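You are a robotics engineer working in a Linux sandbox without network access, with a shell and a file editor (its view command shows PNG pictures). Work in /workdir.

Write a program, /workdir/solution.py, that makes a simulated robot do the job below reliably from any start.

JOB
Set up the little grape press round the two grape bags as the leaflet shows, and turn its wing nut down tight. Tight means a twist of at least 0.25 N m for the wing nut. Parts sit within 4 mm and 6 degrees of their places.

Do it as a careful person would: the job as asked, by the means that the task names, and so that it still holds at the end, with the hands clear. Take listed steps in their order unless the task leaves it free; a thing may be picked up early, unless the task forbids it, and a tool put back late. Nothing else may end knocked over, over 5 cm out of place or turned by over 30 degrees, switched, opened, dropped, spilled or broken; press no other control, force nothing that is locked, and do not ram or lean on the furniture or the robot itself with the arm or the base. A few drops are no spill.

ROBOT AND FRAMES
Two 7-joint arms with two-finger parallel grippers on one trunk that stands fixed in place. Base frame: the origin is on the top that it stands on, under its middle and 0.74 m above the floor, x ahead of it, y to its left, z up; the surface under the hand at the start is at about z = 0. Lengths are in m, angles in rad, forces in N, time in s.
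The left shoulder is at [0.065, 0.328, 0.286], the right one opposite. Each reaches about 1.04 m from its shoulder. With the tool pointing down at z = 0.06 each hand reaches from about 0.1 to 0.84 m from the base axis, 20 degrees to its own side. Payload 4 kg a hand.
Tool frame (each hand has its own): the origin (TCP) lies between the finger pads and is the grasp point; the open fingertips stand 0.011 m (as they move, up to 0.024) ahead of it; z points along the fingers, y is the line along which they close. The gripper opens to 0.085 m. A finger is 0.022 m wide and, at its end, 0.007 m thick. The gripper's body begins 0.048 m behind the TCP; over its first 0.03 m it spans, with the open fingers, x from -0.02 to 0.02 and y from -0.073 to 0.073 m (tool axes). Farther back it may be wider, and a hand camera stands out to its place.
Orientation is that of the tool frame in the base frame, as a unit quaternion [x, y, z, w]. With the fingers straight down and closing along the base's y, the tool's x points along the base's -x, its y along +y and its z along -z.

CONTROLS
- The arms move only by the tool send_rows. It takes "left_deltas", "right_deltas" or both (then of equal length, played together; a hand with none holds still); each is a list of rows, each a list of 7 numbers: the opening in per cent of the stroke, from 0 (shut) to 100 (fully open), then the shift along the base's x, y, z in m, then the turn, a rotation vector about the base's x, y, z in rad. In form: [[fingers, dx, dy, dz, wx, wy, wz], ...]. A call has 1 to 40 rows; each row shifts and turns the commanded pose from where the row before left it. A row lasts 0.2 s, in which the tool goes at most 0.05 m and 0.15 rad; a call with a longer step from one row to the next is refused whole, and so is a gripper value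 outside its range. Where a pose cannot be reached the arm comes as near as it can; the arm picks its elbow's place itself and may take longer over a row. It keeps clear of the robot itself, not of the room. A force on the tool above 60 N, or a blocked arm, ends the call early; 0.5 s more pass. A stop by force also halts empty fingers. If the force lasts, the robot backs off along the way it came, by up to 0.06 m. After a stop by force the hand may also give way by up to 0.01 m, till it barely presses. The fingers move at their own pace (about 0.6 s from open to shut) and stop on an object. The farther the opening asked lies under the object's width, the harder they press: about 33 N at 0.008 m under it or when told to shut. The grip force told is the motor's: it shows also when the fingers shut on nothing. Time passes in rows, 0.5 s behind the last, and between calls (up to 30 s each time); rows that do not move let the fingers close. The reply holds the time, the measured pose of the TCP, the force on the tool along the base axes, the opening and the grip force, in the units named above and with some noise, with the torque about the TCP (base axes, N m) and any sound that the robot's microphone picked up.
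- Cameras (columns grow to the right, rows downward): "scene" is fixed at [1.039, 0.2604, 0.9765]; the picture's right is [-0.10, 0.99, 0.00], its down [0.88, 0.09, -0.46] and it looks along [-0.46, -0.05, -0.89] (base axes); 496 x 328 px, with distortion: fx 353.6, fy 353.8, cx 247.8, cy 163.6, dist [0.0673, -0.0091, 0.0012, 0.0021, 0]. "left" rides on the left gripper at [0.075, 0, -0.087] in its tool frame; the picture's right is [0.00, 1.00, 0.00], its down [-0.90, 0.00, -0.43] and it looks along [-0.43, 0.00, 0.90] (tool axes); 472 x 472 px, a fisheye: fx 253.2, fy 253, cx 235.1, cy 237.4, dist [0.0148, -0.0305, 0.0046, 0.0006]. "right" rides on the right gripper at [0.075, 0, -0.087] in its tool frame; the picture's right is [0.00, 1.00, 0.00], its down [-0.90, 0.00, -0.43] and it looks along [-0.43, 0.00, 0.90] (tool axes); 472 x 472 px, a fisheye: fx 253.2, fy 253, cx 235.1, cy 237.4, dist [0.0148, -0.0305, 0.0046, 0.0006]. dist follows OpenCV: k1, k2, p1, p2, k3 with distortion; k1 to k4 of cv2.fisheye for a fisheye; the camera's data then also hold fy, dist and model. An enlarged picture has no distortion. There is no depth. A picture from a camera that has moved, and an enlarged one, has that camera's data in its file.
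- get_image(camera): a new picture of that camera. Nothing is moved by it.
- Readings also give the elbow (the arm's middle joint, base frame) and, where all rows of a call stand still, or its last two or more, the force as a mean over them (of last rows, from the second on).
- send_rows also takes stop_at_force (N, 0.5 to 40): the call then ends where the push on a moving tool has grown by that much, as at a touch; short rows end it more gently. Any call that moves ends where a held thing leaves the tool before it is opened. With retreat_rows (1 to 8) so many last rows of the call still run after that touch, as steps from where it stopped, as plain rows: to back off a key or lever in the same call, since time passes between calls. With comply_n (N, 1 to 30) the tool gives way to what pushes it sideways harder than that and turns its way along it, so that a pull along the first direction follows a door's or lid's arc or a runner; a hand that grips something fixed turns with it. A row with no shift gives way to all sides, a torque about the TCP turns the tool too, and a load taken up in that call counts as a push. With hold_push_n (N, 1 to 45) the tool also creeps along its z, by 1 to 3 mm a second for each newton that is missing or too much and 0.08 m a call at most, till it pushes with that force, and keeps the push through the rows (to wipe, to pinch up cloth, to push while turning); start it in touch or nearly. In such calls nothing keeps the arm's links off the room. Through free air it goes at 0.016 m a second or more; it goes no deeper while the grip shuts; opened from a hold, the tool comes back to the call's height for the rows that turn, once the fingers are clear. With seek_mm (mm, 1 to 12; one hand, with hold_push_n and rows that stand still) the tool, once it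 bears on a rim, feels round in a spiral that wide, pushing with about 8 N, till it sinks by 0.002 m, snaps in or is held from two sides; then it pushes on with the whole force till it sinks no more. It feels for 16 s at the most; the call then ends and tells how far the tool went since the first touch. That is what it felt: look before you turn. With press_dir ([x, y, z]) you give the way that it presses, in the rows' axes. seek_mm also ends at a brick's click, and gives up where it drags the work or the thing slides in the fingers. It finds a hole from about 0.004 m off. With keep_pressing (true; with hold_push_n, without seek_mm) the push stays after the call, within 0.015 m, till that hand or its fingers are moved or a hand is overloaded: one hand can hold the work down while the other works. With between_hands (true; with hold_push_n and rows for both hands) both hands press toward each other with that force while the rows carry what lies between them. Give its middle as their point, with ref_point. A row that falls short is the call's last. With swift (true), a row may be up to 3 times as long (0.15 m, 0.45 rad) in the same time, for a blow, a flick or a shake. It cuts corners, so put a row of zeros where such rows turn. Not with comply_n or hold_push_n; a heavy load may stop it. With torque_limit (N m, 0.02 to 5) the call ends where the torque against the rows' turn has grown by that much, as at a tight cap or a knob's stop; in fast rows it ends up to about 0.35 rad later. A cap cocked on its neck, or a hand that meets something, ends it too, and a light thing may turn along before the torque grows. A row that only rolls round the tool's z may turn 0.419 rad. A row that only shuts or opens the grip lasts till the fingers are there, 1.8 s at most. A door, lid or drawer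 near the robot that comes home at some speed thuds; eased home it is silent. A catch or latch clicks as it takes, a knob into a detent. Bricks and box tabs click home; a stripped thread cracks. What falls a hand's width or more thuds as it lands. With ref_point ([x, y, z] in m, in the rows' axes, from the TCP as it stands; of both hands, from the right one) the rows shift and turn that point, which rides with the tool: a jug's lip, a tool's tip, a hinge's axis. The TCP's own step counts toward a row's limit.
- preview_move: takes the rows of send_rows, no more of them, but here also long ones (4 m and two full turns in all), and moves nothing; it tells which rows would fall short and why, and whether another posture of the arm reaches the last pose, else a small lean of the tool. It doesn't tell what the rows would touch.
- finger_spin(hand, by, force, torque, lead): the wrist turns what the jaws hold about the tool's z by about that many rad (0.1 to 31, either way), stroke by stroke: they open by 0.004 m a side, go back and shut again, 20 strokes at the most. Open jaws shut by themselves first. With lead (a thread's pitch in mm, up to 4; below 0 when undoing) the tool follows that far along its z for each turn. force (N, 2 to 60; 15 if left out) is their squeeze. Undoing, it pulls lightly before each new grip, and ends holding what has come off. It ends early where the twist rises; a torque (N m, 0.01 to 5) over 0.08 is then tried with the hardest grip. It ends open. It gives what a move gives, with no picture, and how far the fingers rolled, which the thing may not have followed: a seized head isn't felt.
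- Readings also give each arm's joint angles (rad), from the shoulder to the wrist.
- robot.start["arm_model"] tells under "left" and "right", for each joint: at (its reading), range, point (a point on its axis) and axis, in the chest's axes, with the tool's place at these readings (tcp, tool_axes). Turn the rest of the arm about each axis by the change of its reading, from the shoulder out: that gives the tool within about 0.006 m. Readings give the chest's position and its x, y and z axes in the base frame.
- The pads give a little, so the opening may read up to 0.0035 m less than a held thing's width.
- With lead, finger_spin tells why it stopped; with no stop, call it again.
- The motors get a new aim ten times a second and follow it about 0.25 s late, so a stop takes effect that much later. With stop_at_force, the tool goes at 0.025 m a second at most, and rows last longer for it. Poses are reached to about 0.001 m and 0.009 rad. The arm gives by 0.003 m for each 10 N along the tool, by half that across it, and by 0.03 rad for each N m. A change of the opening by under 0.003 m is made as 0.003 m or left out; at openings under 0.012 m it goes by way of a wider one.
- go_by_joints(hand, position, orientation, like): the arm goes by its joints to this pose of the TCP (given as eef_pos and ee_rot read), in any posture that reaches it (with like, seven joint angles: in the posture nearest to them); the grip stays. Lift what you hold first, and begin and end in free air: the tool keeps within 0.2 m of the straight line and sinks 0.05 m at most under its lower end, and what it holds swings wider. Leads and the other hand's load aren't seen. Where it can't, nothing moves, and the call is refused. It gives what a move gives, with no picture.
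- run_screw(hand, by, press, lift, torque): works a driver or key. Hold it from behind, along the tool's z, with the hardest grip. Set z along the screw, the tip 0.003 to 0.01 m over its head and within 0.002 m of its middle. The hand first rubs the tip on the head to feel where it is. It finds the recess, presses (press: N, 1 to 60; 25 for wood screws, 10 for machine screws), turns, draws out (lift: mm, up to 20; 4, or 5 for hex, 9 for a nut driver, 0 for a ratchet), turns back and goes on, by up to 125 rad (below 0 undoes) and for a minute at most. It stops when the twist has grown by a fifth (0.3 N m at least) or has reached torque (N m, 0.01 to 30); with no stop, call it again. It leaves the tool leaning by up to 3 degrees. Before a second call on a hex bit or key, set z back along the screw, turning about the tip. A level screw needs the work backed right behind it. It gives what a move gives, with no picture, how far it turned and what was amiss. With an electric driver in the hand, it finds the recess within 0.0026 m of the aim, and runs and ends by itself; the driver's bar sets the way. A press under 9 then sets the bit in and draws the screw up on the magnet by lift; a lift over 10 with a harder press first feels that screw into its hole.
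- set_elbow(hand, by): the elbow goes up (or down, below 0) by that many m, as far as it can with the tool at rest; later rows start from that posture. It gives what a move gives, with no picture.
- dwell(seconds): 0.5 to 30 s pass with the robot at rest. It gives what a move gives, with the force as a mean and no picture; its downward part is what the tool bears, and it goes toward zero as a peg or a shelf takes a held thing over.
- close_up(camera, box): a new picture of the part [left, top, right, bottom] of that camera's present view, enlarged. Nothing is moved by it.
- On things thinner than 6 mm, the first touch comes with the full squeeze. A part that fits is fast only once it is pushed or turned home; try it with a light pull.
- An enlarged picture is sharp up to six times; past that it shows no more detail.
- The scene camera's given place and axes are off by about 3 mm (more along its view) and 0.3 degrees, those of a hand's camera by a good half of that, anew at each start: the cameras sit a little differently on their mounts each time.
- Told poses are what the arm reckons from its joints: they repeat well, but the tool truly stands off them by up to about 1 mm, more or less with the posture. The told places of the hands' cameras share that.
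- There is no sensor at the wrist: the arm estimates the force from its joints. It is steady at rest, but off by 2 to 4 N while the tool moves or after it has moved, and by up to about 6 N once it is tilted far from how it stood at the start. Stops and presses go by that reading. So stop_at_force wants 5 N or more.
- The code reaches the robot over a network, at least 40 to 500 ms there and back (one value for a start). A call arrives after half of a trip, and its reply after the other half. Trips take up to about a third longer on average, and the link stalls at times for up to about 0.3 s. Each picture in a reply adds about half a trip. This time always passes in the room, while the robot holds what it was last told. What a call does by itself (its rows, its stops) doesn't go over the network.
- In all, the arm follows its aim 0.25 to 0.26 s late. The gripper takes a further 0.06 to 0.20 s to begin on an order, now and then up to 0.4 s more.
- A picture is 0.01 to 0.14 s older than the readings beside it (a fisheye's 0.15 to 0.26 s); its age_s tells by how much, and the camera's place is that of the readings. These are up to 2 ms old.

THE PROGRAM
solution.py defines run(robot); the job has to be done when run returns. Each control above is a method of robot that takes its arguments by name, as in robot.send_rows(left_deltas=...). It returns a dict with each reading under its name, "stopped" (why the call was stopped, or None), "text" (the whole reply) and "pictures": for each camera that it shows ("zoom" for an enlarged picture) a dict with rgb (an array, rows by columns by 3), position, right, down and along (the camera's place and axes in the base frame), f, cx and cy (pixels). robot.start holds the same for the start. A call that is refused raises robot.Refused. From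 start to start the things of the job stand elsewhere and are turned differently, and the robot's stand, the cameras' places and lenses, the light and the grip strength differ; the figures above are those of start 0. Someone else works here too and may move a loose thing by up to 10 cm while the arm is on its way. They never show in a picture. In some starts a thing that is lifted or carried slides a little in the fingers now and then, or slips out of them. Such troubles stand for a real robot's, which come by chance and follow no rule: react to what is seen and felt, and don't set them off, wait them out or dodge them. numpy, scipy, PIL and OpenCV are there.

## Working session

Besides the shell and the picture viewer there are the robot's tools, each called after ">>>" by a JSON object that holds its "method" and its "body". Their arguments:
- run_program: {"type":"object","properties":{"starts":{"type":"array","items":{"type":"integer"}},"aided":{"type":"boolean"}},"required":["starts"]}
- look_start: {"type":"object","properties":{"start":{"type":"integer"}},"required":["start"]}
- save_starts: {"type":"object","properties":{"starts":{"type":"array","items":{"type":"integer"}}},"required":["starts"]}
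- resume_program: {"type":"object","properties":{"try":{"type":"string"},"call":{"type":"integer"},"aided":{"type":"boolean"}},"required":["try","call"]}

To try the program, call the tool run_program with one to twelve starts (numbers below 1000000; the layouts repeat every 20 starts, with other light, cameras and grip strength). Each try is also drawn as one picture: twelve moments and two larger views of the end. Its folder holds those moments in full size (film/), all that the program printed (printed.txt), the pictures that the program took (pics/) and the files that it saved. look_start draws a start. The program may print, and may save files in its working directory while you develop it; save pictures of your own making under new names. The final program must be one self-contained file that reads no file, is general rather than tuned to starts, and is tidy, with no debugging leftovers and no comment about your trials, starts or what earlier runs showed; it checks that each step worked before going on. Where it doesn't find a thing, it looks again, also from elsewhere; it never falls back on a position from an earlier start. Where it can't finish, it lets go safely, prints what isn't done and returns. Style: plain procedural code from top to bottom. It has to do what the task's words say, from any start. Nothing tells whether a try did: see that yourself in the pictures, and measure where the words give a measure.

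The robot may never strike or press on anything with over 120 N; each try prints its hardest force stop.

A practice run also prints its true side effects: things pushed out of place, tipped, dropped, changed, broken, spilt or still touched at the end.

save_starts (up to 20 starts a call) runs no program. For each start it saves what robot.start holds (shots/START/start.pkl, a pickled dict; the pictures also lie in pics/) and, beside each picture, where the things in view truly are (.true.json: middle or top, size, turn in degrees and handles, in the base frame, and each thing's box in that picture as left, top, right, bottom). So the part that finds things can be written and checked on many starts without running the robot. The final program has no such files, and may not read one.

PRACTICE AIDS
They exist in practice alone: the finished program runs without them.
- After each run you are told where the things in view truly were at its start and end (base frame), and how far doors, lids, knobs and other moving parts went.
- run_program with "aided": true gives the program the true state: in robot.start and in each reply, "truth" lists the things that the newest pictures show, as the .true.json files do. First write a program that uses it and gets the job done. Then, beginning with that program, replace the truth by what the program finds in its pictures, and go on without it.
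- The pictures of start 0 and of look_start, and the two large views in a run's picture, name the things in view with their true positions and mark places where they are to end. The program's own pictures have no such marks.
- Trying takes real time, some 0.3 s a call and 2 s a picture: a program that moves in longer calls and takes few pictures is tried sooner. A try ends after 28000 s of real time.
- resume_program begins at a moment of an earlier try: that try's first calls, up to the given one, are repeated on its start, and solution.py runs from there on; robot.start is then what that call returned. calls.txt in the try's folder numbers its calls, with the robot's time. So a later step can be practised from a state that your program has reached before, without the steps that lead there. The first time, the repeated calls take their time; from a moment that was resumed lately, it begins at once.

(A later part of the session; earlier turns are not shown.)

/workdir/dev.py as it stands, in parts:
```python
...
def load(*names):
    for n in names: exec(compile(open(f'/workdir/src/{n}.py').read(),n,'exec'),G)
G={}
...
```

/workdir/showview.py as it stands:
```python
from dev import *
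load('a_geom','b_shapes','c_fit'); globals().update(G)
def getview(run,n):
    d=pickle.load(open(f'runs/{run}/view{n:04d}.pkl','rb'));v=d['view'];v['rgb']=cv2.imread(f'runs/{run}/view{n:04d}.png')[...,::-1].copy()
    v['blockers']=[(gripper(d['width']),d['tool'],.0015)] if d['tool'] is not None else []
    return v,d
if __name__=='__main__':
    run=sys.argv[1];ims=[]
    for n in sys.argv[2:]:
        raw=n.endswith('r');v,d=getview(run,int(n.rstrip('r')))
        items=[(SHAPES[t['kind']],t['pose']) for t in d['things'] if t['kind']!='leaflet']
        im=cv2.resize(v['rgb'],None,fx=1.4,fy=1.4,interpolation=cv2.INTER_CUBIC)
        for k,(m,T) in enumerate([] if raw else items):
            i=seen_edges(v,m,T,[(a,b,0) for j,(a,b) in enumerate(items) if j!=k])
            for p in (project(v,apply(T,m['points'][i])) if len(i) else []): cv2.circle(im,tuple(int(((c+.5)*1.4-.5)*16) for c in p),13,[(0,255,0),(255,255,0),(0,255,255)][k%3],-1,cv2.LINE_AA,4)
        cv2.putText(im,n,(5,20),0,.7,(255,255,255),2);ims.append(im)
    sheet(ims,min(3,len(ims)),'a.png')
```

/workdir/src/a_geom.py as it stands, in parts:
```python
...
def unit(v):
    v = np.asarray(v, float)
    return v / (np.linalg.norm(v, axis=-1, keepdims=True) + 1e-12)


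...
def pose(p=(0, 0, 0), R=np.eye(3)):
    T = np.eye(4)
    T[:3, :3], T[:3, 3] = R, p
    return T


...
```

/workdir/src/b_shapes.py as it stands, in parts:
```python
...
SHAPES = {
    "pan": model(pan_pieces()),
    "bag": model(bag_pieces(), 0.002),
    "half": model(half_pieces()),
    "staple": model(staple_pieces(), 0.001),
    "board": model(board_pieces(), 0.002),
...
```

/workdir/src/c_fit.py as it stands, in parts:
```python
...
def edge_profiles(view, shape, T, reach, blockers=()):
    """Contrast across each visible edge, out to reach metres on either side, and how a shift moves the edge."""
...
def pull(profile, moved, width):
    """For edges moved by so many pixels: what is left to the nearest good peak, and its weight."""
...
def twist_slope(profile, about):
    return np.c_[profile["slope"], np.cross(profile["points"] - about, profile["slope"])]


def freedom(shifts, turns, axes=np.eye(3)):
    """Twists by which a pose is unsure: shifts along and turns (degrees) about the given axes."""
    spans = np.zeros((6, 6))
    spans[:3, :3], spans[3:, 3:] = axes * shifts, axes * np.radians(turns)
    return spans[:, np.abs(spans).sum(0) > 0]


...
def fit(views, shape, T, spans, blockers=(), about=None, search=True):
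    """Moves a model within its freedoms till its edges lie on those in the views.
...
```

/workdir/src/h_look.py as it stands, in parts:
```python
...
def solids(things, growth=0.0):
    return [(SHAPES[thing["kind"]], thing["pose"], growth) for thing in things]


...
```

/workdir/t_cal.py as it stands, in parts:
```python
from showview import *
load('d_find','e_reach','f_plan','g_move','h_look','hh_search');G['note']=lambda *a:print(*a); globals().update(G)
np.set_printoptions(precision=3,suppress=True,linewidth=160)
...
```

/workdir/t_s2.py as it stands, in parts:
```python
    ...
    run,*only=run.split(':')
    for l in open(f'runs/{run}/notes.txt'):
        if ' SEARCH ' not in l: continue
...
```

```bash
cd /workdir && python - <<'EOF'
import json
seen=set()
for t in json.load(open('shots/0/pics/000_scene.true.json'))['things']:
    if t['name'] not in seen: seen.add(t['name']);print(t['name'],t.get('size'),t.get('foot_top_z'))
EOF
cat > t_panfit.py <<'EOF'
from showview import *
load('d_find','e_reach','f_plan','g_move','h_look','hh_search');G['note']=lambda *a:None; globals().update(G)
np.set_printoptions(precision=2,suppress=True,linewidth=160)
import re
shape=SHAPES['pan'];P=shape['points'];r=np.hypot(P[:,0],P[:,1])
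groups={'ot':(abs(r-.11)<.001)&(P[:,2]>.055),'it':(abs(r-.1047)<.001)&(P[:,2]>.055),'ob':(abs(r-.11)<.001)&(P[:,2]<.043),'ib':(abs(r-.1047)<.001)&(P[:,2]<.043)}
rows=[];k=0
for run in glob.glob('runs/023_start*')+glob.glob('runs/019_start*'):
    run=run[5:];L=open(f'runs/{run}/notes.txt').read().split('\n')
    for l in [l for l in L if ' check bag' in l or ' check half' in l]:
        v,d=getview(run,int(l[1:l.index(']')]));v['pose']=v['pose']@pose((0,0,.002))
        pan=[t for t in d['things'] if t['kind']=='pan'][0];oth=solids([t for t in d['things'] if t is not pan],.002)
        T,s,c=fit([v],shape,pan['pose'],freedom((.003,.003,0),(0,0,1.5)),oth)
        p=edge_profiles(v,shape,T,.003,oth);rest,w=pull(p,np.zeros(len(p['index'])),2.0)
        rad=unit((p['points']-T[:3,3])*(1,1,0));sr=(p['slope']*rad).sum(1);sz=p['slope'][:,2]
        A=np.c_[tuple(x*groups[g][p['index']] for g in groups for x in (sr,sz))];B=twist_slope(p,T[:3,3])[:,[0,1,5]]
        W=np.sqrt(w)[:,None];A,B,y=A*W,B*W,rest*W[:,0]
        Q=np.linalg.qr(B)[0];rows.append((A-Q@(Q.T@A),y-Q@(Q.T@y)))
A=np.concatenate([a for a,_ in rows]);y=np.concatenate([b for _,b in rows])
print(len(rows),list(groups),np.linalg.solve(A.T@A+1e4*np.eye(8),A.T@y)*1000)
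EOF
python t_panfit.py
```

```text
press pan [0.22, 0.245, 0.209] [0.0, 0.209]
basket half [0.184, 0.072, 0.1] [0.0, 0.1]
staple [0.01, 0.034, 0.057] [0.004, 0.061]
grape bag [0.092, 0.042, 0.05] [0.0, 0.05]
press board [0.125, 0.06, 0.03] [0.0, 0.03]
press block [0.09, 0.022, 0.022] [0.0, 0.022]
thrust plate [0.088, 0.088, 0.026] [0.0, 0.026]
wing nut [0.096, 0.034, 0.034] [0.0, 0.034]
leaflet [0.42, 0.193, 0.265] [0.0, 0.265]
58 ['ot', 'it', 'ob', 'ib'] [-0.08 -2.09 -0.59 -0.75 -0.48  2.43 -0.47  0.  ]
```

```bash
cd /workdir && ls && wc -l src/*.py && cat src/b_shapes.py
```

```text
bak
build.py
dev.py
ed.py
model_fit.pkl
mont.py
n.sh
pics
runs
shots
showview.py
solution.py
src
start0
t_cal.py
t_col.py
t_dbg.py
t_err.py
t_find.py
t_grip.py
t_grip2.py
t_lay.py
t_leaf.py
t_lying.py
t_model.py
t_panfit.py
t_plan.py
t_pocket.py
t_pole.py
t_reach.py
t_review.py
t_s2.py
t_search.py
t_staple.py
v
   154 src/a_geom.py
   158 src/b_shapes.py
   164 src/c_fit.py
   162 src/d_find.py
   201 src/e_reach.py
   221 src/f_plan.py
   116 src/g_move.py
   245 src/h_look.py
   169 src/hh_search.py
   210 src/i_work.py
   198 src/j_job.py
    59 src/x_basic.py
     5 src/x_c1.py
    39 src/x_chaos.py
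    59 src/x_dev.py
    24 src/x_explore.py
    44 src/x_nut.py
    42 src/x_param.py
    24 src/x_pocket.py
    33 src/x_probe.py
    31 src/x_run.py
    17 src/x_survey.py
  2375 total

# ---------------------------------------------------------------- the parts and the gripper

FLOOR, NUT_SEAT, THREAD_START, SPINDLE_TOP = 0.04, 0.19, 0.2005, 0.209
EYE = np.array([0.0852, 0.011, 0.086])
PIN_LENGTH = 0.027
STROKE = 0.085
POSTS = np.array([[-0.04, 0], [0.06, 0.33], [0.06, -0.33]])
LEAFLET_FACE = pose((0, -0.0965, 0), turn((np.pi / 3, 0, 0)))


def pan_pieces():
    south = -np.pi / 2
    outer = np.r_[[[0.0178, -0.135]], arc(0.11, south + 0.162, south + 2 * np.pi - 0.162, 48), [[-0.0178, -0.135]]]
    inner = np.r_[[[-0.014, -0.135]], arc(0.1047, south + 2 * np.pi - 0.134, south + 0.134, 48), [[0.014, -0.135]]]
    pieces = [prism(np.r_[outer, inner], np.repeat([0.042, 0.037], 50), 0.0554, "red", solid=False),
              prism(circle(0.107), 0.03, FLOOR, "red", edges=False),
              prism(rectangle(-0.016, 0.016, -0.134, -0.1), 0.03, FLOOR, "red", edges=False),
              loft([np.c_[circle(r, 16), np.full(16, z)] for r, z in
                    ((0.007, FLOOR), (0.007, SPINDLE_TOP - 0.004), (0.005, SPINDLE_TOP))], "pale")]
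    for side in (1, -1):
        pieces += [prism(rectangle(0.077, 0.083, -0.0048, 0.0048), FLOOR, 0.048, "red", flat(0, 0, 0, -side * south + a))
                   for a in np.radians([-50, 0, 50])]
        pieces.append(prism(rectangle(side * 0.064, side * 0.078, -0.0022, 0.0022), FLOOR, 0.0437, "red"))
    return pieces


def half_pieces():
    pieces = [prism(rectangle(0.065, 0.0732, -0.009, 0.009), 0, 0.1, "wood", flat(0, 0, 0, a))
              for a in np.linspace(0.1873, np.pi - 0.1873, 10)]
    hoop = np.r_[arc(0.0754, 0.045, np.pi - 0.045, 25), arc(0.072, np.pi - 0.045, 0.045, 25)]
    pieces += [prism(hoop, z, z + 0.014, "dark", solid=False) for z in (0.012, 0.0723)]
    for side in (1, -1):
        at = (side * EYE[0], EYE[1])
        pieces += [prism(circle(0.007, 16, at), 0.064, EYE[2], "dark"), bore(circle(0.0036, 16, at), EYE[2])]
    return pieces


def bag_pieces():
    oval = np.sign(circle(1)) * np.abs(circle(1)) ** 0.773
    bag = loft([np.c_[oval * (a, b), np.full(24, z)] for a, b, z in
                ((0.037, 0.0166, 0), (0.0437, 0.0199, 0.007), (0.046, 0.0208, 0.025), (0.0437, 0.0199, 0.044),
                 (0.037, 0.017, 0.05))], "purple")
    return [dict(bag, smooth=True)]


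def staple_pieces():
    core = np.repeat(rectangle(-0.0034, 0.0034, -0.0154, 0.0154), 4, 0)
    rounding = np.concatenate([arc(0.0015, a, a + np.pi / 2, 4) for a in np.pi * np.array([1, 1.5, 0, 0.5])])
    head = loft([np.c_[core + share * rounding, np.full(16, PIN_LENGTH + z)] for share, z in
                 ((0.3, 0), (0.75, 0.0005), (1, 0.0015), (1, 0.0285), (0.75, 0.0295), (0.3, 0.03))], "yellow")
    pins = [loft([np.c_[circle(r, 16, (0, y)), np.full(16, z)] for r, z in
                  ((0.0008, 0), (0.003, 0.004), (0.003, PIN_LENGTH))], "pale") for y in (EYE[1], -EYE[1])]
    return [dict(piece, smooth=True) for piece in (head, *pins)]


def board_pieces():
    outline = np.r_[arc(0.063, 0.031, np.pi - 0.031, 25), rectangle(-0.009, 0.009, 0.002, 0.009)[[0, 3, 2, 1]]]
    return [prism(outline, 0, 0.012, "wood"), prism(rectangle(-0.043, 0.043, 0.019, 0.039), 0.012, 0.03, "wood")]


def nut_pieces():
    wing = np.array([[0.015, 0.0075], [0.0457, 0.0154], [0.0478, 0.0308], [0.0364, 0.0326], [0.015, 0.0225]])
    wings = [loft([np.c_[side * wing[:, 0], np.full(5, y), wing[:, 1]] for y in (-0.0058, 0.0058)], "red")
             for side in (1, -1)]
    return [prism(circle(0.017, 32), 0, 0.028, "red"), bore(circle(0.0073), 0.028), *wings]


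def leaflet_pieces():
    rungs = np.linspace(0, 0.305, 7)
    pieces = [prism(rectangle(-0.21, 0.21, a, b), -0.002, 0, "pale", LEAFLET_FACE) for a, b in zip(rungs, rungs[1:])]
    drawings = [(x, y, 0.025) for x in (-0.154, -0.052, 0.05, 0.152) for y in (0.125, 0.217)]
    for x, y, r in drawings + [(-0.156, 0.022, 0.018), (-0.026, 0.047, 0.028), (0.127, 0.052, 0.03)]:
        pieces.append(prism(circle(r, 10, (x, y)), 0, 0.001, "print", LEAFLET_FACE, solid=False, edges=False))
    return pieces


SHAPES = {
    "pan": model(pan_pieces()),
    "bag": model(bag_pieces(), 0.002),
    "half": model(half_pieces()),
    "staple": model(staple_pieces(), 0.001),
    "board": model(board_pieces(), 0.002),
    "block": model([prism(rectangle(-0.045, 0.045, -0.011, 0.011), 0, 0.022, "wood")], 0.002),
    "plate": model([prism(circle(0.044, 48), 0, 0.006, "dark"), prism(circle(0.018, 32), 0.006, 0.026, "dark"),
                    bore(circle(0.0076), 0.026)], 0.002),
    "nut": model(nut_pieces(), 0.002),
    "holder": model([prism(rectangle(-0.075, 0.075, -0.025, 0.025), 0, 0.029, "wood")]),
    "leaflet": model(leaflet_pieces(), 0.01),
    "robot": model([prism(circle(0.047), 0, 0.045, None), prism(rectangle(-0.11, 0.03, -0.035, 0.035), 0, 0.125, None),
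                    prism(circle(0.04, 12, POSTS[0]), 0, 1.0, None),
                    *[prism(circle(0.056, 12, post), 0, 0.78, None) for post in POSTS[1:]]], 1.0),
}


def linkage(width):
    """The angle of the finger links, and how far the finger tips stand ahead of the TCP, at an opening."""
    angle = np.arcsin((width / 2 - 0.0057) / 0.0575)
    return angle, 0.0575 * np.cos(angle) - 0.0331


def link_piece(a, b, radius, half_a, half_b):
    """A gripper link between two joints (y, z), half_a and half_b wide along the tool's x."""
    run = unit(np.subtract(b, a)) * radius
    out = np.array([run[1], -run[0]])
    outline = np.array([a - run + out / 2, a + out, b + out, b + run + out / 2,
                        b + run - out / 2, b - out, a - out, a - run - out / 2])
    halves = np.array([half_a, half_a, half_b, half_b, half_b, half_b, half_a, half_a])
    return loft([np.c_[s * halves, outline] for s in (-1, 1)], "dark")


@functools.lru_cache(maxsize=None)
def gripper_at(millimetres):
    y = millimetres / 2000
    angle, tip = linkage(2 * y)
    knuckle = np.array([y + 0.0075, tip - 0.0445])
    heel = knuckle + (0.018, -0.0065)
    crank = np.array([0.0306, -0.0836])
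    crank_end = crank + 0.0318 * np.array([np.cos(0.57 - angle), np.sin(0.57 - angle)])
    back = rectangle(y + 0.007, y + 0.013, tip - 0.04, tip - 0.0065)
    bridge = np.array([[y + 0.007, tip - 0.038], [y + 0.013, tip - 0.038], heel + 0.004, heel + (0.004, -0.005),
                       knuckle - 0.005])
    pieces = [loft([np.c_[rectangle(-a, a, -b, b), np.full(4, z)] for a, b, z in
                    ((0.012, 0.021, -0.049), (0.026, 0.043, -0.083), (0.034, 0.038, -0.105))], "dark"),
              prism(circle(0.039, 12), -0.17, -0.105, "dark"), prism(circle(0.046, 12), -0.3, -0.17, "dark"),
              prism(rectangle(-0.054, -0.03, -0.018, 0.018), -0.124, -0.085, "dark"),
              prism(rectangle(0.04, 0.1, -0.016, 0.016), -0.13, -0.085, "dark", solid=False),
              prism(rectangle(0.03, 0.08, -0.046, 0.046), -0.17, -0.14, "dark")]
    for side in (np.array([1, 1]), np.array([-1, 1])):
        pad = rectangle(y, y + 0.007, tip - 0.0375, tip)
        pieces += [loft([np.c_[np.full(len(shape), x), shape * side] for x in (-half, half)], "dark")
                   for shape, half in ((pad, 0.011), (back, 0.0075), (bridge, 0.0075))]
        pieces += [link_piece(side * (0.0132, -0.0776), side * knuckle, 0.006, 0.0195, 0.0135),
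                   link_piece(side * crank_end, side * heel, 0.006, 0.0135, 0.0135),
                   link_piece(side * crank, side * crank_end, 0.009, 0.006, 0.006)]
    return model(pieces, 1.0)


def gripper(width):
    return gripper_at(int(round(1000 * np.clip(width, 0, STROKE))))


def skin(shape):
    """Points all over a model's surface, closer together on its small pieces."""
    if "skin" not in shape:
        points = [shape["corners"]]
        for piece in shape["pieces"]:
            step = np.clip(piece["radius"] / 10, 0.002, 0.009)
            for a, b in piece["lines"][:, :2]:
                points.append(np.linspace(a, b, int(np.linalg.norm(b - a) / step) + 2))
            if piece["solid"]:
                low, high = piece["corners"].min(0), piece["corners"].max(0)
                grid = np.stack(np.meshgrid(*map(np.arange, low, high, [1.5 * step] * 3)), -1).reshape(-1, 3)
                depth = (piece["offsets"] - grid @ piece["normals"].T).min(1)
                points.append(grid[(depth >= 0) & (depth < 1.5 * step)])
        shape["skin"] = np.concatenate(points)
    return shape["skin"]
```

```bash
cd /workdir && cat src/a_geom.py src/c_fit.py src/d_find.py
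```

```text
import functools
import itertools

import cv2
import numpy as np
from scipy.spatial.transform import Rotation, Slerp

UP = np.array([0.0, 0.0, 1.0])
HANDS = ("left", "right")
CONTRAST = np.array([[0.33, 1.0, 0.0], [0.33, -1.0, -1.0], [0.33, 0.0, 1.0]], np.float32)


# ---------------------------------------------------------------- poses

def unit(v):
    v = np.asarray(v, float)
    return v / (np.linalg.norm(v, axis=-1, keepdims=True) + 1e-12)


def turn(vec):
    """Rotation matrix of a rotation vector."""
    return cv2.Rodrigues(np.asarray(vec, float))[0]


def rotvec(R):
    return Rotation.from_matrix(R).as_rotvec()


def pose(p=(0, 0, 0), R=np.eye(3)):
    T = np.eye(4)
    T[:3, :3], T[:3, 3] = R, p
    return T


def flat(x, y, z=0.0, yaw=0.0):
    return pose((x, y, z), turn((0, 0, yaw)))


def inv(T):
    return pose(-T[:3, :3].T @ T[:3, 3], T[:3, :3].T)


def apply(T, points):
    return np.asarray(points, float) @ T[:3, :3].T + T[:3, 3]


def shifted(T, by):
    return pose(T[:3, 3] + by, T[:3, :3])


def twisted(T, twist, about):
    """T shifted by twist[:3] and turned by twist[3:] about a point."""
    R = turn(twist[3:])
    return pose(about + twist[:3] + R @ (T[:3, 3] - about), R @ T[:3, :3])


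def yaw_of(T):
    return np.arctan2(T[1, 0], T[0, 0])


def wrap(angle, period=2 * np.pi):
    return (angle + period / 2) % period - period / 2


def gap(A, B):
    """Distance and angle between two poses."""
    return np.linalg.norm(A[:3, 3] - B[:3, 3]), np.linalg.norm(rotvec(A[:3, :3].T @ B[:3, :3]))


# ---------------------------------------------------------------- solids

def loft(rings, colour, solid=True, edges=True):
    """A piece stretched over rings of equally many corners: its faces, edges and corners."""
    V = np.array(rings, float)
    caps = [unit(np.cross(r - r.mean(0), np.roll(r, -1, 0) - r.mean(0)).sum(0)) for r in (V[0], V[-1])]
    if caps[1] @ (V[-1].mean(0) - V[0].mean(0)) < 0:
        return loft(V[:, ::-1], colour, solid, edges)
    W = np.roll(V, -1, 1)
    side = unit(np.cross(W[1:] - V[:-1], V[1:] - W[:-1]))
    faces = np.concatenate([np.broadcast_to(-caps[0], V[:1].shape), side, np.broadcast_to(caps[1], V[:1].shape)])
    lines = np.concatenate([np.stack([V, W, faces[:-1], faces[1:]], 2).reshape(-1, 4, 3),
                            np.stack([V[:-1], V[1:], side, np.roll(side, 1, 1)], 2).reshape(-1, 4, 3)])
    corners = V.reshape(-1, 3)
    normals = np.concatenate([[-caps[0], caps[1]], side.reshape(-1, 3)])
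    return {"corners": corners, "normals": normals, "offsets": (corners @ normals.T).max(0), "colour": colour,
            "solid": solid, "rings": V, "lines": lines if edges else lines[:0], "middle": corners.mean(0),
            "radius": np.linalg.norm(corners - corners.mean(0), axis=1).max()}


def prism(outline, z0, z1, colour, place=np.eye(4), **options):
    rings = [apply(place, np.c_[outline, np.broadcast_to(z, len(outline))]) for z in (z0, z1)]
    return loft(rings, colour, **options)


def rectangle(x0, x1, y0, y1):
    return np.array([[x0, y0], [x1, y0], [x1, y1], [x0, y1]])


def arc(radius, a0, a1, count):
    a = np.linspace(a0, a1, count)
    return radius * np.c_[np.cos(a), np.sin(a)]


def circle(radius, count=24, at=(0, 0)):
    return arc(radius, 0, 2 * np.pi, count + 1)[:-1] + at


def bore(outline, z):
    """The rim of a hole in a face that looks up."""
    piece = prism(outline, z - 1e-4, z, None, solid=False)
    top = piece["lines"][len(outline):2 * len(outline)].copy()
    top[:, 2] = unit(UP + 0.02 * top[:, 2])
    return dict(piece, lines=top, hole=True)


def model(pieces, spacing=0.003):
    """Pieces joined to a model, with points sampled along their edges."""
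    lines = np.concatenate([p["lines"] for p in pieces])
    owner = np.concatenate([np.full(len(p["lines"]), i) for i, p in enumerate(pieces)])
    bend = np.array([-1 if p.get("smooth") else 2 if p.get("hole") else 0.6 for p in pieces])
    crease = (lines[:, 2] * lines[:, 3]).sum(1) < bend[owner]
    counts = np.maximum(1, np.round(np.linalg.norm(lines[:, 1] - lines[:, 0], axis=1) / spacing)).astype(int)
    line = np.repeat(np.arange(len(lines)), counts)
    part = np.concatenate([(np.arange(n) + 0.5) / n for n in counts] + [np.zeros(0)])
    corners = np.concatenate([p["corners"] for p in pieces])
    middle = (corners.min(0) + corners.max(0)) / 2
    return {"pieces": pieces, "line": line, "part": part, "owner": owner[line], "crease": crease[line],
            "points": lines[line, 0] + part[:, None] * (lines[line, 1] - lines[line, 0]),
            "runs": unit(lines[line, 1] - lines[line, 0]), "faces": lines[line, 2:],
            "corners": corners, "middle": middle, "radius": np.linalg.norm(corners - middle, axis=1).max()}


def hidden(points, eye, blockers):
    """Which points lie behind a solid of the blockers (model, pose, growth), seen from the eye."""
    out = np.zeros(len(points), bool)
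    for shape, T, growth in blockers:
        back = inv(T)
        e = apply(back, eye)
        rays = apply(back, points) - e
        length = np.linalg.norm(rays, axis=1)
        rays /= length[:, None]
        for piece in shape["pieces"]:
            if not piece["solid"]:
                continue
            to = piece["middle"] - e
            near = np.flatnonzero(~out & (to @ to - (rays @ to) ** 2 < (piece["radius"] + abs(growth)) ** 2))
            if len(near):
                slope = rays[near] @ piece["normals"].T
                cross = (piece["offsets"] + growth - piece["normals"] @ e) / np.where(slope == 0, 1e-12, slope)
                enter = np.where(slope < 0, cross, 0).max(1)
                leave = np.where(slope >= 0, cross, 9).min(1)
                out[near] = enter < np.minimum(leave, length[near] - 0.0005)
    return out


# ---------------------------------------------------------------- fitting models to pictures

def project(view, points):
    """Pixels of points given in the base frame."""
    x, y, z = apply(inv(view["pose"]), np.atleast_2d(points)).T
    k = view.get("dist")
    if view.get("model") == "fisheye":
        r = np.hypot(x, y) + 1e-12
        a = np.arctan2(r, z)
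        scale = a * (1 + a * a * (k[0] + a * a * (k[1] + a * a * (k[2] + a * a * k[3])))) / r
        u, v = x * scale, y * scale
    else:
        u, v = x / np.maximum(z, 1e-3), y / np.maximum(z, 1e-3)
        if k is not None:
            r2 = np.minimum(u * u + v * v, 2.0)
            scale = 1 + r2 * (k[0] + r2 * (k[1] + r2 * k[4]))
            u, v = (u * scale + 2 * k[2] * u * v + k[3] * (r2 + 2 * u * u),
                    v * scale + 2 * k[3] * u * v + k[2] * (r2 + 2 * v * v))
    return np.stack([view["cx"] + view["f"] * u, view["cy"] + view.get("fy", view["f"]) * v], 1)


def in_picture(view, pixels, border=3):
    rows, cols = view["rgb"].shape[:2]
    inside = ((pixels >= border) & (pixels <= np.array([cols, rows]) - 1 - border)).all(1)
    if view.get("model") == "fisheye":
        inside &= np.hypot(pixels[:, 0] - view["cx"], pixels[:, 1] - view["cy"]) < 1.08 * view["f"]
    return inside


def sample(image, pixels):
    flat_pixels = np.asarray(pixels, np.float32).reshape(-1, 2)
    padded = np.resize(flat_pixels, (len(flat_pixels) // 1000 + 1, 1000, 2))
    values = cv2.remap(image, padded, None, cv2.INTER_LINEAR, borderMode=cv2.BORDER_REPLICATE)
    return values.reshape(-1, *image.shape[2:])[:len(flat_pixels)].reshape(*pixels.shape[:-1], *image.shape[2:])


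def seen_edges(view, shape, T, blockers=()):
    """Indices of the model's edge points that a view shows."""
    eye = view["pose"][:3, 3]
    facing = np.einsum("nfk,nk->nf", shape["faces"], apply(inv(T), eye) - shape["points"]) > 0
    index = np.flatnonzero((facing[:, 0] != facing[:, 1]) | (shape["crease"] & facing[:, 0]))
    index = index[in_picture(view, project(view, apply(T, shape["points"][index])))]
    blockers = [(shape, T, -0.0002), *blockers, *view.get("blockers", ())]
    return index[~hidden(apply(T, shape["points"][index]), eye, blockers)]


def edge_profiles(view, shape, T, reach, blockers=()):
    """Contrast across each visible edge, out to reach metres on either side, and how a shift moves the edge."""
    index = seen_edges(view, shape, T, blockers)
    points = apply(T, shape["points"][index])
    pixels = project(view, points)
    moves = np.stack([project(view, points + 1e-5 * axis) - pixels for axis in np.eye(3)], 2) / 1e-5
    along = np.einsum("nij,nj->ni", moves, shape["runs"][index] @ T[:3, :3].T)
    scale = np.linalg.norm(moves, axis=(1, 2)) / np.sqrt(2)
    keep = np.linalg.norm(along, axis=1) > 0.25 * scale
    if keep.sum() < 5:
        return None
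    index, points, pixels, moves, along = index[keep], points[keep], pixels[keep], moves[keep], unit(along[keep])
    across = np.stack([along[:, 1], -along[:, 0]], 1)
    scale = float(np.median(scale))
    step = max(0.6, reach * scale / 28)
    count = int(max(6, reach * scale / step)) + 2
    offsets = step * np.arange(-count, count + 1)
    image = cv2.GaussianBlur(view["rgb"].astype(np.float32), (0, 0), max(0.7, 0.7 * step))
    line = pixels[:, None] + offsets[None, :, None] * across[:, None]
    spread = max(1.0, 0.001 * scale)
    colour = sum(sample(image, line + s * spread * along[:, None]) for s in (-1, 0, 1)) / 3
    change = (colour[:, 2:] - colour[:, :-2]) @ CONTRAST / (colour[:, 1:-1].mean(2, keepdims=True) + 25)
    strength = np.linalg.norm(change, axis=2) * max(1.0, 1.1 / step)
    return {"index": index, "points": points, "pixels": pixels, "across": across, "strength": strength, "step": step,
            "scale": scale, "slope": np.einsum("ni,nij->nj", across, moves)}


def edge_peaks(profile):
    """Offsets in pixels of the contrast peaks across each edge, and how much each counts (0 to 1)."""
    s = profile["strength"]
    before, here, after = s[:, :-2], s[:, 1:-1], s[:, 2:]
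    fine = np.clip(0.5 * (before - after) / np.minimum(before - 2 * here + after, -1e-9), -0.5, 0.5)
    offsets = (np.arange(here.shape[1]) - here.shape[1] // 2 + fine) * profile["step"]
    weight = here ** 2 / (here ** 2 + 0.07 ** 2) * (0.6 + 0.4 * here / (here + 0.3))
    return offsets, np.where((here >= before) & (here > after), weight, 0)


def pull(profile, moved, width):
    """For edges moved by so many pixels: what is left to the nearest good peak, and its weight."""
    if "peaks" not in profile:
        profile["peaks"] = edge_peaks(profile)
    offsets, weight = profile["peaks"]
    rest = offsets - moved[:, None]
    near = weight * np.exp(-0.5 * (rest / width) ** 2)
    rows, best = np.arange(len(rest)), near.argmax(1)
    return rest[rows, best], near[rows, best]


def twist_slope(profile, about):
    return np.c_[profile["slope"], np.cross(profile["points"] - about, profile["slope"])]


def freedom(shifts, turns, axes=np.eye(3)):
    """Twists by which a pose is unsure: shifts along and turns (degrees) about the given axes."""
    spans = np.zeros((6, 6))
    spans[:3, :3], spans[3:, 3:] = axes * shifts, axes * np.radians(turns)
    return spans[:, np.abs(spans).sum(0) > 0]


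def coarse_search(profiles, spans, about, size):
    """The twist, out of a grid over the three widest freedoms, that lays the most edges on contrast."""
    moves = np.linalg.norm(spans[:3], axis=0) + size * np.linalg.norm(spans[3:], axis=0)
    wide = np.argsort(-moves)[:3]
    cell = max(0.0006, (np.prod(2 * moves[wide]) / 6000) ** (1 / len(wide)))
    grid = np.array(list(itertools.product(*[np.linspace(-1, 1, 2 * int(m / cell) + 1) * (m >= cell)
                                             for m in moves[wide]])))
    twists = grid @ spans[:, wide].T
    total, count = np.zeros(len(grid)), 0
    for profile in profiles:
        some = slice(None, None, len(profile["index"]) // 300 + 1)
        offsets, weight = (a[some] for a in edge_peaks(profile))
        width = max(0.6 * cell * profile["scale"] / profile["step"], 1.0)
        places = np.arange(weight.shape[1])
        near = (weight[:, None, :] * np.exp(-0.5 * ((places[:, None] - places) / width) ** 2)).max(2)
        near[:, [0, -1]] = 0
        moved = twist_slope(profile, about)[some] @ twists.T / profile["step"] + len(places) // 2
        total += np.take_along_axis(near, np.clip(np.rint(moved), 0, len(places) - 1).astype(int), 1).sum(0)
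        count += len(near)
    return twists[np.argmax(total / count - 0.02 * (grid ** 2).sum(1))]


def fit(views, shape, T, spans, blockers=(), about=None, search=True):
    """Moves a model within its freedoms till its edges lie on those in the views.

    Returns the pose, the share of its visible edge points that found an edge, and their number."""
    start, anchor = T, shape["middle"] if about is None else apply(inv(T), about)
    size = 0.7 * shape["radius"]
    for span in ((spans, 0.4 * spans) if search else ()):
        about = apply(T, anchor)
        reach = np.linalg.norm(span[:3], axis=0).max() * 1.4 + size * np.linalg.norm(span[3:], axis=0).max()
        profiles = [p for p in (edge_profiles(v, shape, T, reach + 0.001, blockers) for v in views) if p]
        if profiles:
            T = twisted(T, coarse_search(profiles, span, about, size), about)
    share, count = 0.0, 0
    for width in (0.0009, 0.0005, 0.00035):
        about = apply(T, anchor)
        profiles = [p for p in (edge_profiles(v, shape, T, 4 * width, blockers) for v in views) if p]
        if not profiles:
            return start, 0.0, 0
        so_far = np.r_[about - apply(start, anchor), rotvec(T[:3, :3] @ start[:3, :3].T)]
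        so_far = np.linalg.lstsq(spans, so_far, rcond=None)[0]
        x = np.zeros(spans.shape[1])
        for _ in range(5):
            normal, right, found = 4 * np.eye(len(x)), -4 * (so_far + x), []
            for profile in profiles:
                slope = twist_slope(profile, about) @ spans
                pixels = max(width * profile["scale"], 0.8)
                rest, weight = pull(profile, slope @ x, pixels)
                found.append(weight)
                weight = weight / max(0.0007 * profile["scale"], 1.5) ** 2
                normal += slope.T @ (weight[:, None] * slope)
                right += slope.T @ (weight * rest)
            x += np.linalg.solve(normal, right)
        T = twisted(T, spans @ x, about)
        share, count = np.mean(np.concatenate(found) > 0.15), sum(map(len, found))
    return T, share, count



# ---------------------------------------------------------------- finding things by colour and outline

# log(red / green), log(blue / green) and log(green), each against the table's, and how much they spread
COLOURS = {"table": ((0, 0, -0.15), (0.06, 0.05, 0.45)), "red": ((0.95, -0.14, -0.6), (0.16, 0.08, 0.6)),
           "purple": ((0.6, 0.08, -0.5), (0.13, 0.06, 0.6)), "wood": ((0.48, -0.39, -0.3), (0.09, 0.09, 0.55)),
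           "yellow": ((0.48, -0.9, 0), (0.12, 0.18, 0.55)), "dark": ((0.19, -0.11, -0.8), (0.07, 0.06, 0.35)),
           "pale": ((0.24, -0.19, 0.25), (0.06, 0.07, 0.3))}
CODES = {name: code for code, name in enumerate(COLOURS)}
LOOKS = {"pan": ("red",), "bag": ("purple",), "half": ("wood", "dark"), "staple": ("yellow",), "board": ("wood",),
         "block": ("wood",), "plate": ("dark",), "nut": ("red",), "holder": ("wood", "yellow")}
YAWS = {"pan": range(0, 360, 6), "half": range(0, 360, 10), "board": range(0, 360, 10), "plate": (0,)}
TABLE_LOW, TABLE_CELL, TABLE_SIZE = np.array([-0.35, -0.9]), 0.005, (290, 400)


def colours_at(view, points):
    """The code of the colour that a view shows at each point; -1 outside of the picture."""
    if "shades" not in view:
        rgb = cv2.GaussianBlur(view["rgb"].astype(np.float32), (0, 0), 0.6) + 4
        blue = rgb[(rgb[..., 2] > 1.25 * rgb[..., 0]) & (rgb[..., 1] > 40)]
        red, green, blue = np.moveaxis(np.log(rgb / (np.median(blue, 0) if len(blue) else 100)), 2, 0)
        view["shades"] = np.dstack([red - green, blue - green, green])
    pixels = project(view, points.reshape(-1, 3))
    shades = sample(view["shades"], pixels)
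    codes = np.argmin([(((shades - mean) / spread) ** 2).sum(1) for mean, spread in np.float32(list(COLOURS.values()))], 0)
    return np.where(in_picture(view, pixels), codes, -1).reshape(points.shape[:-1])


def ground_grid(low, cell, size):
    return np.dstack([low + cell * np.moveaxis(np.mgrid[:size[0], :size[1]], 0, 2), np.zeros(size)])


def from_above(view, grid, blockers=()):
    """The colours of a view laid out over the table top; -1 where a known thing hides it."""
    codes, coarse = colours_at(view, grid), grid[1::3, 1::3]
    covered = hidden(coarse.reshape(-1, 3), view["pose"][:3, 3], [*blockers, *view["blockers"]])
    covered = cv2.resize(covered.reshape(coarse.shape[:2]).astype(np.float32), codes.shape[::-1])
    return np.where(covered > 0.2, -1, codes)


def shadow(shape, T, eye, cell):
    """A model's outline as it covers the table from the eye: a mask, and the place of its first cell."""
    def cast(points):
        points = apply(T, points)
        return eye[:2] + (points[:, :2] - eye[:2]) * eye[2] / np.maximum(eye[2] - points[:, 2:], 0.3 * eye[2])

    pieces = [piece for piece in shape["pieces"] if piece["colour"] not in (None, "pale")]
    corners = cast(np.concatenate([piece["corners"] for piece in pieces]))
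    low = corners.min(0) - 6 * cell
    mask = np.zeros((np.ptp(corners, axis=0) / cell).astype(int) + 13, np.uint8)
    for piece in pieces:
        for ring in [piece["corners"]] if piece["solid"] else piece["rings"]:
            cells = np.rint(16 * (cast(ring) - low)[:, ::-1] / cell).astype(np.int32)
            cv2.fillPoly(mask, [cv2.convexHull(cells) if piece["solid"] else cells], 1, shift=4)
    return mask, low


def match_blob(kind, rests, eye, codes, blob, low, cell):
    """Poses in which a part would explain a patch of its colour: score, pose and the cells that it claims."""
    shape, own = SHAPES[kind], np.isin(codes, [CODES[name] for name in LOOKS[kind]])
    cases = [own, codes == CODES["table"], codes == -1, codes == CODES["pale"]]
    inside = np.select(cases, [1, -1, 0, -0.5], -0.2).astype(np.float32)
    around = np.select(cases, [-1, 1, 0, 0], 0.8 if kind == "staple" else 0.4).astype(np.float32)
    spot, found = low + cell * blob.mean(0), []
    for T in (flat(0, 0, 0, np.radians(yaw)) @ rest for rest in rests
              for yaw in (YAWS.get(kind, range(0, 180, 10)) if rest[2, 2] > 0.99 else range(0, 360, 10))):
        middle = apply(T, shape["middle"] * (1, 1, 0.5 if kind == "pan" else 1))
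        shrink = 1 - middle[2] / eye[2]
        T = shifted(T, np.r_[eye[:2] + (spot - eye[:2]) * shrink - middle[:2], 0])
        mask, corner = shadow(shape, T, eye, cell)
        if not 0.12 < len(blob) / mask.sum() < 25:
            continue
        core = cv2.erode(mask, np.ones((2, 2), np.uint8)) if mask.sum() > 60 else mask
        band = cv2.dilate(mask, np.ones((7, 7), np.uint8)) - mask
        slack = np.maximum(np.ptp(blob, axis=0) - mask.shape, 0) // 2 + np.array(mask.shape) // 4 + 3
        a = np.maximum(np.rint((corner - low) / cell).astype(int) - slack, 0)
        window = tuple(slice(i, i + n) for i, n in zip(a, mask.shape + 2 * slack))
        if (np.array(inside[window].shape) < mask.shape).any():
            continue
        scores = sum(cv2.matchTemplate(signs[window], np.float32(weights / weights.sum() / 2), cv2.TM_CCORR)
                     for signs, weights in ((inside, core), (around, band)))
        at = a + np.unravel_index(scores.argmax(), scores.shape)
        cells = tuple((np.argwhere(mask) + at).T)
        found.append((scores.max(), kind, shifted(T, np.r_[(low + cell * at - corner) * shrink, 0]),
                      tuple(index[own[cells]] for index in cells)))
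    return found


def find_things(view, wanted, centre, size, cell, blockers=()):
    """What a view shows, out to size from the centre, of the wanted kinds (each with the ways that it may rest)."""
    low, count = np.asarray(centre)[:2] - size, int(2 * size / cell)
    codes, guesses = from_above(view, ground_grid(low, cell, (count, count)), blockers), []
    near_table = cv2.dilate((codes == CODES["table"]).astype(np.uint8), np.ones((int(0.06 / cell),) * 2, np.uint8))
    for kind, rests in wanted.items():
        patches = cv2.morphologyEx((codes == CODES[LOOKS[kind][0]]).astype(np.uint8), cv2.MORPH_OPEN, np.ones((2, 2)))
        patches = cv2.morphologyEx(patches, cv2.MORPH_CLOSE, np.ones((5, 5) if kind == "half" else (2, 2)))
        _, labels, stats, _ = cv2.connectedComponentsWithStats(patches)
        for label in np.flatnonzero(stats[1:, cv2.CC_STAT_AREA] * cell ** 2 > 0.02 * SHAPES[kind]["radius"] ** 2 + 1e-4):
            blob = np.argwhere(labels == label + 1)
            if near_table[tuple(blob.T)].mean() > (0.3 if kind == "pan" else 0.6):
                guesses += match_blob(kind, rests, view["pose"][:3, 3], codes, blob, low, cell)
    claimed, found = np.zeros((2, *codes.shape), bool), []
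    for score, kind, T, cells in sorted(guesses, key=lambda guess: -guess[0]):
        taken = claimed[int(kind == "staple")]
        if score > 0.4 and len(cells[0]) and taken[cells].mean() < 0.25:
            taken[cells] = True
            found.append({"kind": kind, "pose": T, "score": float(score)})
    return found


def table_seen(view):
    """The cells of the table map in which a view shows bare table."""
    return from_above(view, ground_grid(TABLE_LOW, TABLE_CELL, TABLE_SIZE)) == CODES["table"]


def on_table(table, points):
    cells = np.clip(np.rint((points[..., :2] - TABLE_LOW) / TABLE_CELL).astype(int), 0, np.array(TABLE_SIZE) - 1)
    return table[cells[..., 0], cells[..., 1]]


def table_top(bare):
    """The whole of the table, from the cells that were seen bare."""
    _, labels, stats, _ = cv2.connectedComponentsWithStats(cv2.morphologyEx(np.uint8(bare), cv2.MORPH_OPEN, np.ones((5, 5))))
    cells = np.argwhere((labels > 0) & (stats[labels, cv2.CC_STAT_AREA] > 500))[:, ::-1]
    top = np.zeros(TABLE_SIZE, np.uint8)
    if len(cells):
        cv2.fillPoly(top, [cv2.convexHull(np.int32(cells))], 1)
    return cv2.erode(top, np.ones((7, 7), np.uint8)) > 0


def find_leaflet(views, table):
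    """The leaflet: a pale sheet with rows of drawings that rises from a straight line on the table."""
    def placed(guesses, points):
        c, s = np.cos(guesses[:, 2:]), np.sin(guesses[:, 2:])
        return np.dstack([guesses[:, :1] + c * points[:, 0] - s * points[:, 1],
                          guesses[:, 1:2] + s * points[:, 0] + c * points[:, 1], 0 * c + points[:, 2]])

    def on_foot(guesses):
        front, back = (placed(guesses, np.c_[np.linspace(-0.19, 0.19, 7), np.full(7, y), np.zeros(7)])
                       for y in (-0.115, -0.08))
        return on_table(table, front).mean(1) - on_table(table, back).mean(1)

    def rated(guesses):
        total = on_foot(guesses)
        for view in views:
            paper, ink = (colours_at(view, placed(guesses, points)) for points in (blanks, drawings))
            total += 0.5 * ((paper == CODES["pale"]).mean(1) - (paper == CODES["table"]).mean(1)
                            + np.isin(ink, (CODES["red"], CODES["wood"])).mean(1)
                            - np.isin(ink, (CODES["pale"], CODES["table"])).mean(1))
        return total

    drawings = np.array([piece["middle"] for piece in SHAPES["leaflet"]["pieces"] if piece["colour"] == "print"])
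    blanks = apply(LEAFLET_FACE, [(x, y, 0) for x in (-0.2, -0.103, 0, 0.1, 0.2) for y in (0.015, 0.11, 0.2, 0.295)])
    guesses = np.mgrid[-0.15:0.9:0.015, -0.7:0.9:0.015, 0:2 * np.pi:np.pi / 30].reshape(3, -1).T
    guesses = guesses[np.argsort(-on_foot(guesses))[:8000]]
    for step in (0.007, 0.003):
        best = guesses[np.argsort(-rated(guesses))[:12]]
        guesses = (best[:, None] + np.mgrid[-2:3, -2:3, -2:3].reshape(3, -1).T * (step, step, 4 * step)).reshape(-1, 3)
    scores = rated(guesses)
    x, y, yaw = guesses[scores.argmax()]
    return {"kind": "leaflet", "pose": flat(x, y, 0, yaw), "score": scores.max()}
```

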